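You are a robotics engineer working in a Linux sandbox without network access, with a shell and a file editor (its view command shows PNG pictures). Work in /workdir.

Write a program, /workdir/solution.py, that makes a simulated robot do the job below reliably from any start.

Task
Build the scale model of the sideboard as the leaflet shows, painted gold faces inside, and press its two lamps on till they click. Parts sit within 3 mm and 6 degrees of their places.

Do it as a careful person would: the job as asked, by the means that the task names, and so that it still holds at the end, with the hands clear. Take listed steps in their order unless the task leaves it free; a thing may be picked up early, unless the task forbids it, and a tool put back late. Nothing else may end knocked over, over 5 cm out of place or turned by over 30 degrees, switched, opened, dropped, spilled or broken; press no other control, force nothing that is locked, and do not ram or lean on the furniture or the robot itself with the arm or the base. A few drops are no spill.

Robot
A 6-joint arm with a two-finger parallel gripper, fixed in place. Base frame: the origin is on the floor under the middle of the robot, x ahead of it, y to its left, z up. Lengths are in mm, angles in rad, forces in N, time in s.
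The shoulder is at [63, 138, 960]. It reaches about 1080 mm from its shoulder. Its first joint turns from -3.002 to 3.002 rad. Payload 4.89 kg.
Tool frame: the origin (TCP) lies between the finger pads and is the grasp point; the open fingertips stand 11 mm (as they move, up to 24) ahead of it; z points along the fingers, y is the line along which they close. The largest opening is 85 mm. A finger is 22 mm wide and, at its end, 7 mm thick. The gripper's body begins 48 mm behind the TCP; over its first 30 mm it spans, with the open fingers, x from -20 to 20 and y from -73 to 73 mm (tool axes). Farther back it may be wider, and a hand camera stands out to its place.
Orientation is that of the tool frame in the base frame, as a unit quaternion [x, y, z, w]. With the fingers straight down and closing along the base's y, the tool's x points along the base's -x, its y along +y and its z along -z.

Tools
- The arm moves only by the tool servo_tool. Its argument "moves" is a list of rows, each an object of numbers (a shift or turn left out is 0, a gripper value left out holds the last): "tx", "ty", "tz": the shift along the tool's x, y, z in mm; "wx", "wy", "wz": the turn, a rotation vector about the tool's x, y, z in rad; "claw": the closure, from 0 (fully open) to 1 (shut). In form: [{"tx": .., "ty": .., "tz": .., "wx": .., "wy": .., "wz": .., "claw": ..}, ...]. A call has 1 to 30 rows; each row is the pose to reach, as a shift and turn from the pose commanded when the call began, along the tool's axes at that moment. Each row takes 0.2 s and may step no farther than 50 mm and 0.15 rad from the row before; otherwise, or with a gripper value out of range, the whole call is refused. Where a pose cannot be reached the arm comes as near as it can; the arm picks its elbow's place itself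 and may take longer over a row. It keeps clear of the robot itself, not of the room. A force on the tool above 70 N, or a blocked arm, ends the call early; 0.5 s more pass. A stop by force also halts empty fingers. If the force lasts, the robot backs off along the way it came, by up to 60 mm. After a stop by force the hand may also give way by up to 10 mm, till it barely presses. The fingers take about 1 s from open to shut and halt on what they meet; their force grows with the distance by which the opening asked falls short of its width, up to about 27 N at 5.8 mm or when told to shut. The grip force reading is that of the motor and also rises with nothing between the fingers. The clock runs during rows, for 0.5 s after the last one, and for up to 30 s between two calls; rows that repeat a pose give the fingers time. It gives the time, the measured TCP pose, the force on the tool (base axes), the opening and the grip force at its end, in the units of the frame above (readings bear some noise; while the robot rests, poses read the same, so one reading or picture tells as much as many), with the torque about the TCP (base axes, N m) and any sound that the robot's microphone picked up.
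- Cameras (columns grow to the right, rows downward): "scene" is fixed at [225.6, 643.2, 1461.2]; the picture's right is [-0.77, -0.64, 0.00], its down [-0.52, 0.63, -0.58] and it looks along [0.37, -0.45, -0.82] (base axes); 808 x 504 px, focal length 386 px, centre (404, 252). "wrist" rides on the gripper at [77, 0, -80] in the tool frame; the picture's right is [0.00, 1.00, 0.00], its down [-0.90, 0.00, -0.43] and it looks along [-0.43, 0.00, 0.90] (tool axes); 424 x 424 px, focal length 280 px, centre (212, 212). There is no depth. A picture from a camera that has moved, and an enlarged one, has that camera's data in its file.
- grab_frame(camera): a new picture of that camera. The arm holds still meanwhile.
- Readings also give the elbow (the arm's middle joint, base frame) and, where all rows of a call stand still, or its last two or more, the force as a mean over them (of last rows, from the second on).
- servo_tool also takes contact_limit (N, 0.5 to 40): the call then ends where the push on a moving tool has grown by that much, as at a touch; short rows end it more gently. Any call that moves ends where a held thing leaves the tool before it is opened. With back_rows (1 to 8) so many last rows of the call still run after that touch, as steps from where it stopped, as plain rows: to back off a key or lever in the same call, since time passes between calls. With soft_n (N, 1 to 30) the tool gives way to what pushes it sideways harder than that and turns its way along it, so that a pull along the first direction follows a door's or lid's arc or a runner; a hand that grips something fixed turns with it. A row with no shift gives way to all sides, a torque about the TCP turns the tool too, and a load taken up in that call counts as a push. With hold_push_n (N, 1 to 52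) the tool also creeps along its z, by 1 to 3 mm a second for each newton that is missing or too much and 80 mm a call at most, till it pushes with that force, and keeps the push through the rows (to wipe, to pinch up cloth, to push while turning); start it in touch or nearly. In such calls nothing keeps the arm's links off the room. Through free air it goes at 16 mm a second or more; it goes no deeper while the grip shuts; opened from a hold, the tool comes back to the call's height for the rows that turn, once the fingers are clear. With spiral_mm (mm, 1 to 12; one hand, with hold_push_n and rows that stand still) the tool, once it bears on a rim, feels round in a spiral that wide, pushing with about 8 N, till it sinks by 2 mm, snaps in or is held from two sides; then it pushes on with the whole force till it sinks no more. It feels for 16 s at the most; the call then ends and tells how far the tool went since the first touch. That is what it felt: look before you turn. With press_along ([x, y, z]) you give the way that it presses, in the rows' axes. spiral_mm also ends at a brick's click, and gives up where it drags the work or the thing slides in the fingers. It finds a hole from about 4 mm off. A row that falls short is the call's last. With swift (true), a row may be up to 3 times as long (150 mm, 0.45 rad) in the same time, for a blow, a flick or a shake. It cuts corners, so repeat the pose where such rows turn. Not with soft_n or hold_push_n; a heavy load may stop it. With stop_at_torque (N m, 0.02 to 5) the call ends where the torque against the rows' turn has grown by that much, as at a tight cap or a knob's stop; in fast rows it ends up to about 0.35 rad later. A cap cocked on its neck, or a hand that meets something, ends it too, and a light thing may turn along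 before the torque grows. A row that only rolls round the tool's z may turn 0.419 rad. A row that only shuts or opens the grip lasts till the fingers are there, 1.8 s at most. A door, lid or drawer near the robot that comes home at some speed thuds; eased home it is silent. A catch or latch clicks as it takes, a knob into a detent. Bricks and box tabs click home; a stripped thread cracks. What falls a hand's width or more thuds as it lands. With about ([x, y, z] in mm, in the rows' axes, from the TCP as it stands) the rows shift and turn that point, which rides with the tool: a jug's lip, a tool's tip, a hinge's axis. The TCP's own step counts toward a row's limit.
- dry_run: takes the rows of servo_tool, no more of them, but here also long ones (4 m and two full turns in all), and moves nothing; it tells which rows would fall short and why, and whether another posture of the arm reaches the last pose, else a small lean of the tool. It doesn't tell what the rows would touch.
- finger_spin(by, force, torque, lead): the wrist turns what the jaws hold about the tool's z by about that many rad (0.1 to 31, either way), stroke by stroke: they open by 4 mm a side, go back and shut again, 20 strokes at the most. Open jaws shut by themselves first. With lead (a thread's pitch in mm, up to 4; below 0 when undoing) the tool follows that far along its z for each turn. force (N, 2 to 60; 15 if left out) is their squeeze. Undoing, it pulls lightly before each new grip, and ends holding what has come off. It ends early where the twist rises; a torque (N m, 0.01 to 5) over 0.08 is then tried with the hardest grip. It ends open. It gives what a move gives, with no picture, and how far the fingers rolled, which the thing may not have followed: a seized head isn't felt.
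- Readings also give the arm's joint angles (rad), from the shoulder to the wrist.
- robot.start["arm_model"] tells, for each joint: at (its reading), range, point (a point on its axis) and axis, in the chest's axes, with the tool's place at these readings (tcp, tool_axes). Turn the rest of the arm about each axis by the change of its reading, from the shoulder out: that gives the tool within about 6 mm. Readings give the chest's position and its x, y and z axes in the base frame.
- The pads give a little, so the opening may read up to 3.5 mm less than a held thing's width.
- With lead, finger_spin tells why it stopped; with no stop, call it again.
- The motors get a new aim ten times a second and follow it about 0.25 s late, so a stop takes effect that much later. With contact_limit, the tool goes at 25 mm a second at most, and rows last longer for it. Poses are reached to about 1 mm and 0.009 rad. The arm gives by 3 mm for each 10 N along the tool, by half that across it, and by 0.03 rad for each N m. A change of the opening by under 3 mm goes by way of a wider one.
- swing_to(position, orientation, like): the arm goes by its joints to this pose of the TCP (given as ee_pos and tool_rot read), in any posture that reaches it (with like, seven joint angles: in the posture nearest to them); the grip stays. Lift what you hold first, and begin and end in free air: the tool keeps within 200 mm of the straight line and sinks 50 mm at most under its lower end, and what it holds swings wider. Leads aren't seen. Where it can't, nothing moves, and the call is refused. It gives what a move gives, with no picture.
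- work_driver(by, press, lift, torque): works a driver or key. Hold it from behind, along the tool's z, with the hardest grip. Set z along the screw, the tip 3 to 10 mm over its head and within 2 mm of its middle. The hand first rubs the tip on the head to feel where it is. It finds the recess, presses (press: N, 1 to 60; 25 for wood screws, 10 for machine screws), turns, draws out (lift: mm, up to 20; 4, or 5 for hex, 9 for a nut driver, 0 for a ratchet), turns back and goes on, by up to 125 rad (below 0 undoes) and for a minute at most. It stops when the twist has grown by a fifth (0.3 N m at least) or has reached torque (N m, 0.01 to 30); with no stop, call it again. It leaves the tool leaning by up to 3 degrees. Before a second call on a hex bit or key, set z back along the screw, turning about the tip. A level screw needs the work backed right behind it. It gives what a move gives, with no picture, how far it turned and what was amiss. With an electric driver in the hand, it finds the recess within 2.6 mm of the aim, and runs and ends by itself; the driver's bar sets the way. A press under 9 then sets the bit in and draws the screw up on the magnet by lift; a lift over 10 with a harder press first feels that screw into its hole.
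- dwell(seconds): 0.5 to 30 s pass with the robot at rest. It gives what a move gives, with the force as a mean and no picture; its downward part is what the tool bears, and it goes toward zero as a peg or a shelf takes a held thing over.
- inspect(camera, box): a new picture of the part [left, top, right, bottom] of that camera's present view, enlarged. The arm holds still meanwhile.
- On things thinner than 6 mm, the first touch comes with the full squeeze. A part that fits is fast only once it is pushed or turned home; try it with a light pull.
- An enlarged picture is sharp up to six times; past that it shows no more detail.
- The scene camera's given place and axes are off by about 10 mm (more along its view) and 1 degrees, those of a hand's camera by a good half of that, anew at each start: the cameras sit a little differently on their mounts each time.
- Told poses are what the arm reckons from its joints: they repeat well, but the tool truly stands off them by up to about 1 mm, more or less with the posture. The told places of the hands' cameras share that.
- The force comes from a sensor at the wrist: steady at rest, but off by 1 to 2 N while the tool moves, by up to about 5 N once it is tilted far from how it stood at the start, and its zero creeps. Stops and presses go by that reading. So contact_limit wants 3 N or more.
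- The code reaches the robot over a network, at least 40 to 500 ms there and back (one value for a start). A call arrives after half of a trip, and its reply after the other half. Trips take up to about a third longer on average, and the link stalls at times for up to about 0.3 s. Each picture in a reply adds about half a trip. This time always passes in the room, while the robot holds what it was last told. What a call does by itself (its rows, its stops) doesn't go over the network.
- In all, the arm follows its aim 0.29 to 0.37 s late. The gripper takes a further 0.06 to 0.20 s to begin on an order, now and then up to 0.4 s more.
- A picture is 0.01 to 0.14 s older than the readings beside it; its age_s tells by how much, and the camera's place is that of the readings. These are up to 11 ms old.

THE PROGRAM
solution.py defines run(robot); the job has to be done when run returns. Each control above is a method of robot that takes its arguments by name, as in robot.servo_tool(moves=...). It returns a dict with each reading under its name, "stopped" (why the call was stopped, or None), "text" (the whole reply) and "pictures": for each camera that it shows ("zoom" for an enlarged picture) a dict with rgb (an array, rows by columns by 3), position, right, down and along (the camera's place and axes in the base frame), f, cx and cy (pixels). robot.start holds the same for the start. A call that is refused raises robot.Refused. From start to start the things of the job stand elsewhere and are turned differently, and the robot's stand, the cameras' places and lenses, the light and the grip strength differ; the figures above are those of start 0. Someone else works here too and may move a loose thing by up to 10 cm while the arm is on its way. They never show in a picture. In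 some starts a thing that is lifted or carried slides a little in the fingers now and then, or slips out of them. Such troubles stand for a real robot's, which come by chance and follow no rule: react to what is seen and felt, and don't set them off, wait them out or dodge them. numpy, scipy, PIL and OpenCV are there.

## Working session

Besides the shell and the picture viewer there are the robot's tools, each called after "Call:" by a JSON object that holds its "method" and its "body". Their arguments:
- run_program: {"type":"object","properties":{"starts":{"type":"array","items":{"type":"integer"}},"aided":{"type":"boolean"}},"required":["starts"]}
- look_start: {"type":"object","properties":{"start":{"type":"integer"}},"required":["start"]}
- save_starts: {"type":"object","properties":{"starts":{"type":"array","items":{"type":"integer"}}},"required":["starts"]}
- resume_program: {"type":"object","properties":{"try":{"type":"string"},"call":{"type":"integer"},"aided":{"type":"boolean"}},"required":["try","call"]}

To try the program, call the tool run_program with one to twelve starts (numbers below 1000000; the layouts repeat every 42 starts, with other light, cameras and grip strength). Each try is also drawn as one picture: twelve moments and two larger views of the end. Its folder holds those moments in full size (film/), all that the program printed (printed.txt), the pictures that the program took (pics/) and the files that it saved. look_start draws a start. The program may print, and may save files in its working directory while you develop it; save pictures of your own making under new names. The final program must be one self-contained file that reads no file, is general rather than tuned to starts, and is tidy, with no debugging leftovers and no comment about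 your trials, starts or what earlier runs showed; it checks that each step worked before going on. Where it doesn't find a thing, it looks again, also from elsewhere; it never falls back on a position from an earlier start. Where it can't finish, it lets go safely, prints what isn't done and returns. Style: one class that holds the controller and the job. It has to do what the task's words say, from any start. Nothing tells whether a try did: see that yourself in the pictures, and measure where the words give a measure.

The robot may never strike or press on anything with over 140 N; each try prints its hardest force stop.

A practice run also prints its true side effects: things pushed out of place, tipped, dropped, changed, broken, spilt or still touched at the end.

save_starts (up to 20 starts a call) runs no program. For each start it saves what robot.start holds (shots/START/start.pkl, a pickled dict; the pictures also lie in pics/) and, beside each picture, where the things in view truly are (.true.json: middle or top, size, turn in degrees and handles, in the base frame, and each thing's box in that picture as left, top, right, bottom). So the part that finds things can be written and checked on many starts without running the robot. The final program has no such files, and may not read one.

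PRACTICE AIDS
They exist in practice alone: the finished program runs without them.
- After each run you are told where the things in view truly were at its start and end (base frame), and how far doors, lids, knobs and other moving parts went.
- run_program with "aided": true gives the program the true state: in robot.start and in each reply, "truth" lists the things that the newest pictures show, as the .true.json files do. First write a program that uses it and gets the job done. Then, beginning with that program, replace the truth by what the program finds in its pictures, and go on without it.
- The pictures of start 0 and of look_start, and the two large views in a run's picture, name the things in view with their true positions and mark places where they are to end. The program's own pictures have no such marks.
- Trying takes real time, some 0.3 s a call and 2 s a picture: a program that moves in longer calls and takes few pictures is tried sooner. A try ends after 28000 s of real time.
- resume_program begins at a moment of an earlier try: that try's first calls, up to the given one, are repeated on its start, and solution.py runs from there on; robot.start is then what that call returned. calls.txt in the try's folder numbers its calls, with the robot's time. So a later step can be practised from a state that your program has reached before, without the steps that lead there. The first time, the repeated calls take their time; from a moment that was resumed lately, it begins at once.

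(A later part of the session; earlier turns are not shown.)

View /workdir/dev/end54.png

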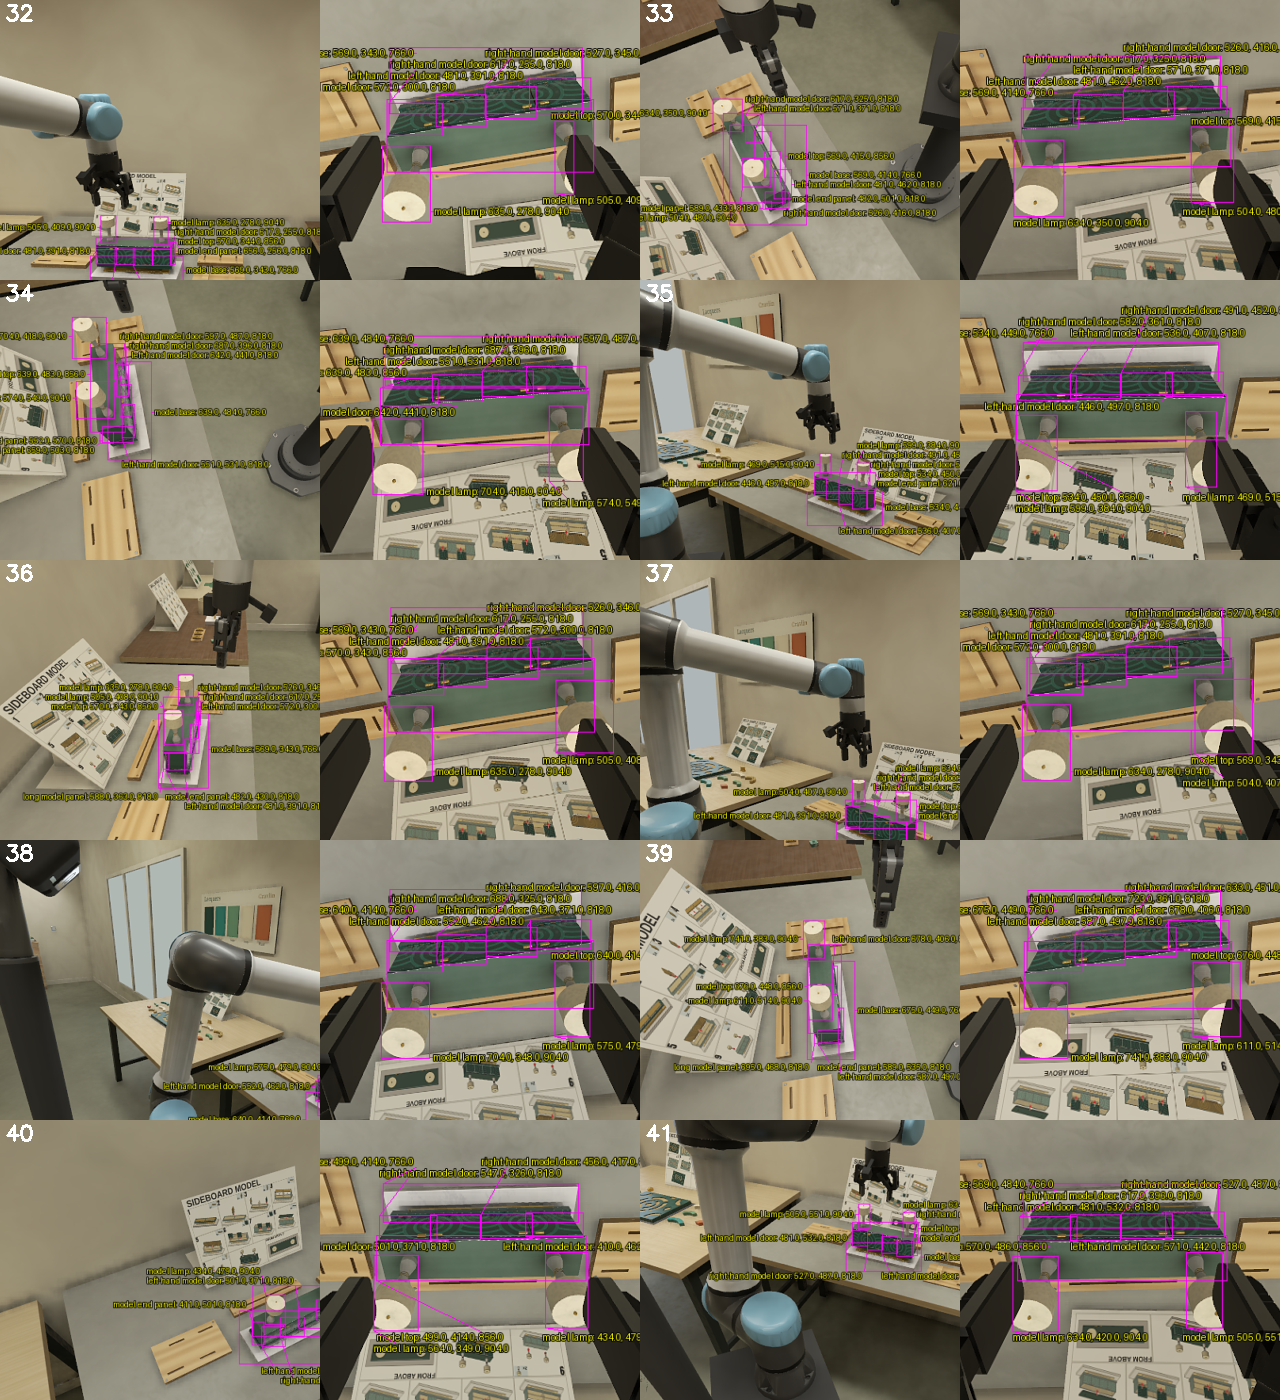

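```bash
cd /workdir && sed -n 1560,1580p solution.py && sed -n 1812,1938p solution.py && cmp solution.py runs/054_start41/solution.py && cmp solution.py runs/053_start20/solution.py && echo identical; grep -n -E "open\(|pickle|truth|imread|import " solution.py; cat runs/05[34]_start*/printed.txt | sort | uniq -c; grep -l "slipped" runs/05[34]_start*/printed.txt | wc -l
```

```text
        down = list(map(float, -self.tool[2, :3]))
        self.send(poses or [self.tool] * 6, hold_push_n=force, press_along=down, **options)

    def push_home(self, part, goal, hole):
        """Lowers the held part to its goal and tells whether it is in.

        A tab that meets the rim of its slot feels round for it; a lamp that is on its peg is pressed till it clicks.
        """
        def height():
            return part.pose[2, 3] - goal[2, 3]

        clicks, lamp = self.clicks, hole and part.kind == "lamp"
        self.feel(shift(z=-height() - (3 if lamp else 0.5)) @ self.tool, 6)
        if lamp and self.clicks == clicks and height() < 5.5:
            self.push_down(18)
            self.watch_grasp(9)
        elif hole and not lamp and height() > (7 if part.kind == "top" else 3):
            self.push_down(10, spiral_mm=3.5)
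        return self.clicks > clicks or -5 < height() < (4 if lamp else 7)

    def peg_offset(self, seat):
        middle = apply(offset, SHAPES[part.kind][0][0][:3, 3]) - SHAPES[part.kind][0][0][:3, 3]
        return np.linalg.norm(middle[:2]), middle[2], np.degrees(angle)

    def check(self, step):
        """Tells whether a part sits in its place, the right way round: by its click, by sight or else by touch."""
        part = step.part
        part.pose = self.base.pose @ step.seat
        if part.kind == "lamp" and self.clicks > step.clicks:
            return True
        heading = apply(turn(Z, 55 * (part.kind in ("divider", "end panel"))), self.base.pose[:3, 1])
        self.go_to_see(self.middle(part), 170 + SHAPES[part.kind][0][1][0], heading, 42, part)
        view = self.look(self.around(part, 25))
        part.pose = self.base.pose @ step.seat
        score = self.track([part], view, (0.8, 0.8, 0.6, 2, 2, 1), (1.5, 1.5, 8, 3, 3, 2))
        aside, up, angle = self.misfit(part, step.seat)
        if score < 0.3 or (part.kind in PANELS and self.likeness(part, [view]) < 0.6):
            return False
        if part.kind == "top" and aside > 1.5 + step.tries / 20:
            return False
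        plain = part.kind not in ("shelf", "lamp") and score > 0.5 and aside < 2.6 and abs(up) < 2 and angle < 4.5
        return plain or self.feel_seated(part, step.seat)

    def review(self):
        """Feels whether the parts put in so far are still in place, and reopens the steps of those that are not."""
        for step in self.steps:
            if step.done and not self.feel_seated(step.part, step.seat):
                self.built = [thing for thing in self.built if thing is not step.part]
                step.done = step.part.sure = False

    def move_part(self, step):
        """Takes a step's part to its seat, or one move nearer to it."""
        part = step.part
        if self.held and self.fumbles > 1:
            return self.set_down()
        if self.held and self.hold.width < 10 and part.pose[2, 2] > 0.99:
            self.regrip()
        x, y, z = apply(inv(self.base.pose), self.middle(part))
        step.meddled |= not self.held and abs(x) < 150 and abs(y) < 55 and z > DECK
        move = self.plan(part, step.seat)
        if move is None:
            return self.set_down() if self.held else self.nudge(part, step.seat)
        hold, target = move
        step.checks = 0
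        if not self.held:
            self.take(part, hold)
        self.put(part, target)

    def advance(self, step):
        """Does the next thing that a step needs."""
        if step.part is None:
            loose = [part for part in self.of_kind(step.kind) if all(part is not other.part for other in self.steps)]
            step.part = min(loose, key=lambda part: np.linalg.norm((part.pose - self.base.pose @ step.seat)[:3, 3]))
            step.clicks = self.clicks
        part = step.part
        at_seat = not self.held and not part.lost and (np.abs(self.misfit(part, step.seat)) < [15, 20, 30]).all()
        if at_seat and step.checks < (2 if part.sure else 1):
            part.sure = False
            part.sure = self.check(step)
            step.checks += 1
            if part.sure:
                part.pose = self.base.pose @ step.seat
                self.built.append(part)
                step.done = True
                if step.meddled and part.kind not in ("top", "lamp"):
                    self.review()
        elif self.held or part.sure:
            self.move_part(step)
        else:
            self.locate(part)

    def build(self):
        """Works through the leaflet; a step that goes wrong is taken up from how things then are."""
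        while step := next((step for step in self.steps if not step.done), None):
            step.tries += 1
            if step.tries > 60 or step.failures > 14:
                raise Trouble(f"the {step.kind} could not be put in its place")
            try:
                self.advance(step)
            except Trouble as trouble:
                print(f"{trouble}; trying again")
                step.failures += trouble.weight
                self.fumbles += 1
                with contextlib.suppress(Trouble):
                    self.feel(shift(z=30) @ self.tool, 15)

    def square_top(self):
        """Looks whether the top and its lamps stand aside on the loose panels, and pushes them square."""
        steps, ends = [step for step in self.steps if step.kind in ("top", "lamp")], spots((-PEG_X, PEG_X), 0, 0)
        top = steps[0].part
        for attempt in range(8):
            self.go_to_see(self.middle(self.base), 380, self.base.pose[:3, 1], 20, floor=260)
            view = self.look(self.around(top, 70))
            self.move_model(self.sight_base(view)[1])
            for step in steps:
                step.part.pose = self.base.pose @ step.seat
            self.fit([step.part for step in steps], [view], TOP_PLAY, tries=3200)
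            offsets = (apply(inv(self.base.pose) @ top.pose, ends) - ends)[:, :2]
            axis = np.argmax(np.abs(offsets.mean(0)))
            aside = offsets[:, axis].mean()
            if np.linalg.norm(offsets, axis=1).max() < 1.75 or abs(aside) < 0.6:
                return
            self.shove(top, -(aside + 0.25 * attempt * np.sign(aside)) * self.base.pose[:3, axis])
            self.feel(shift(z=30) @ self.tool, 15)
        raise Trouble("the top does not stay square")

    def withdraw(self):
        """Puts down what the hand still holds and takes the hand well clear."""
        with contextlib.suppress(Trouble):
            if self.held:
                self.set_down()
        with contextlib.suppress(Trouble):
            if self.base:
                self.go_to_see(apply(self.base.pose, [0, -60, 0]), 420, tilt=20, floor=300)

    def run(self):
        try:
            self.survey()
            self.build()
            self.square_top()
            print("The sideboard is built.")
        except Trouble as trouble:
            print(f"Stopped: {trouble}. Not done:", ", ".join(step.kind for step in self.steps if not step.done))
        self.withdraw()


def run(robot):
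    SideboardBuilder(robot).run()
identical
6:import contextlib
7:import functools
8:import itertools
9:from types import SimpleNamespace
11:import cv2
12:import numpy as np
13:from scipy.ndimage import gaussian_filter1d
14:from scipy.optimize import least_squares
15:from scipy.spatial.transform import Rotation
     22 The sideboard is built.
      1 something is in the way of the left door; trying again
      1 the back panel does not go in; trying again
      1 the divider slipped out of the fingers; trying again
      2 the end panel slipped out of the fingers; trying again
      1 the fingers missed the back panel; trying again
      2 the left door slipped out of the fingers; trying again
      5 the right door slipped out of the fingers; trying again
      1 the top is no longer where it was; trying again
      2 the top slipped out of the fingers; trying again
8
```

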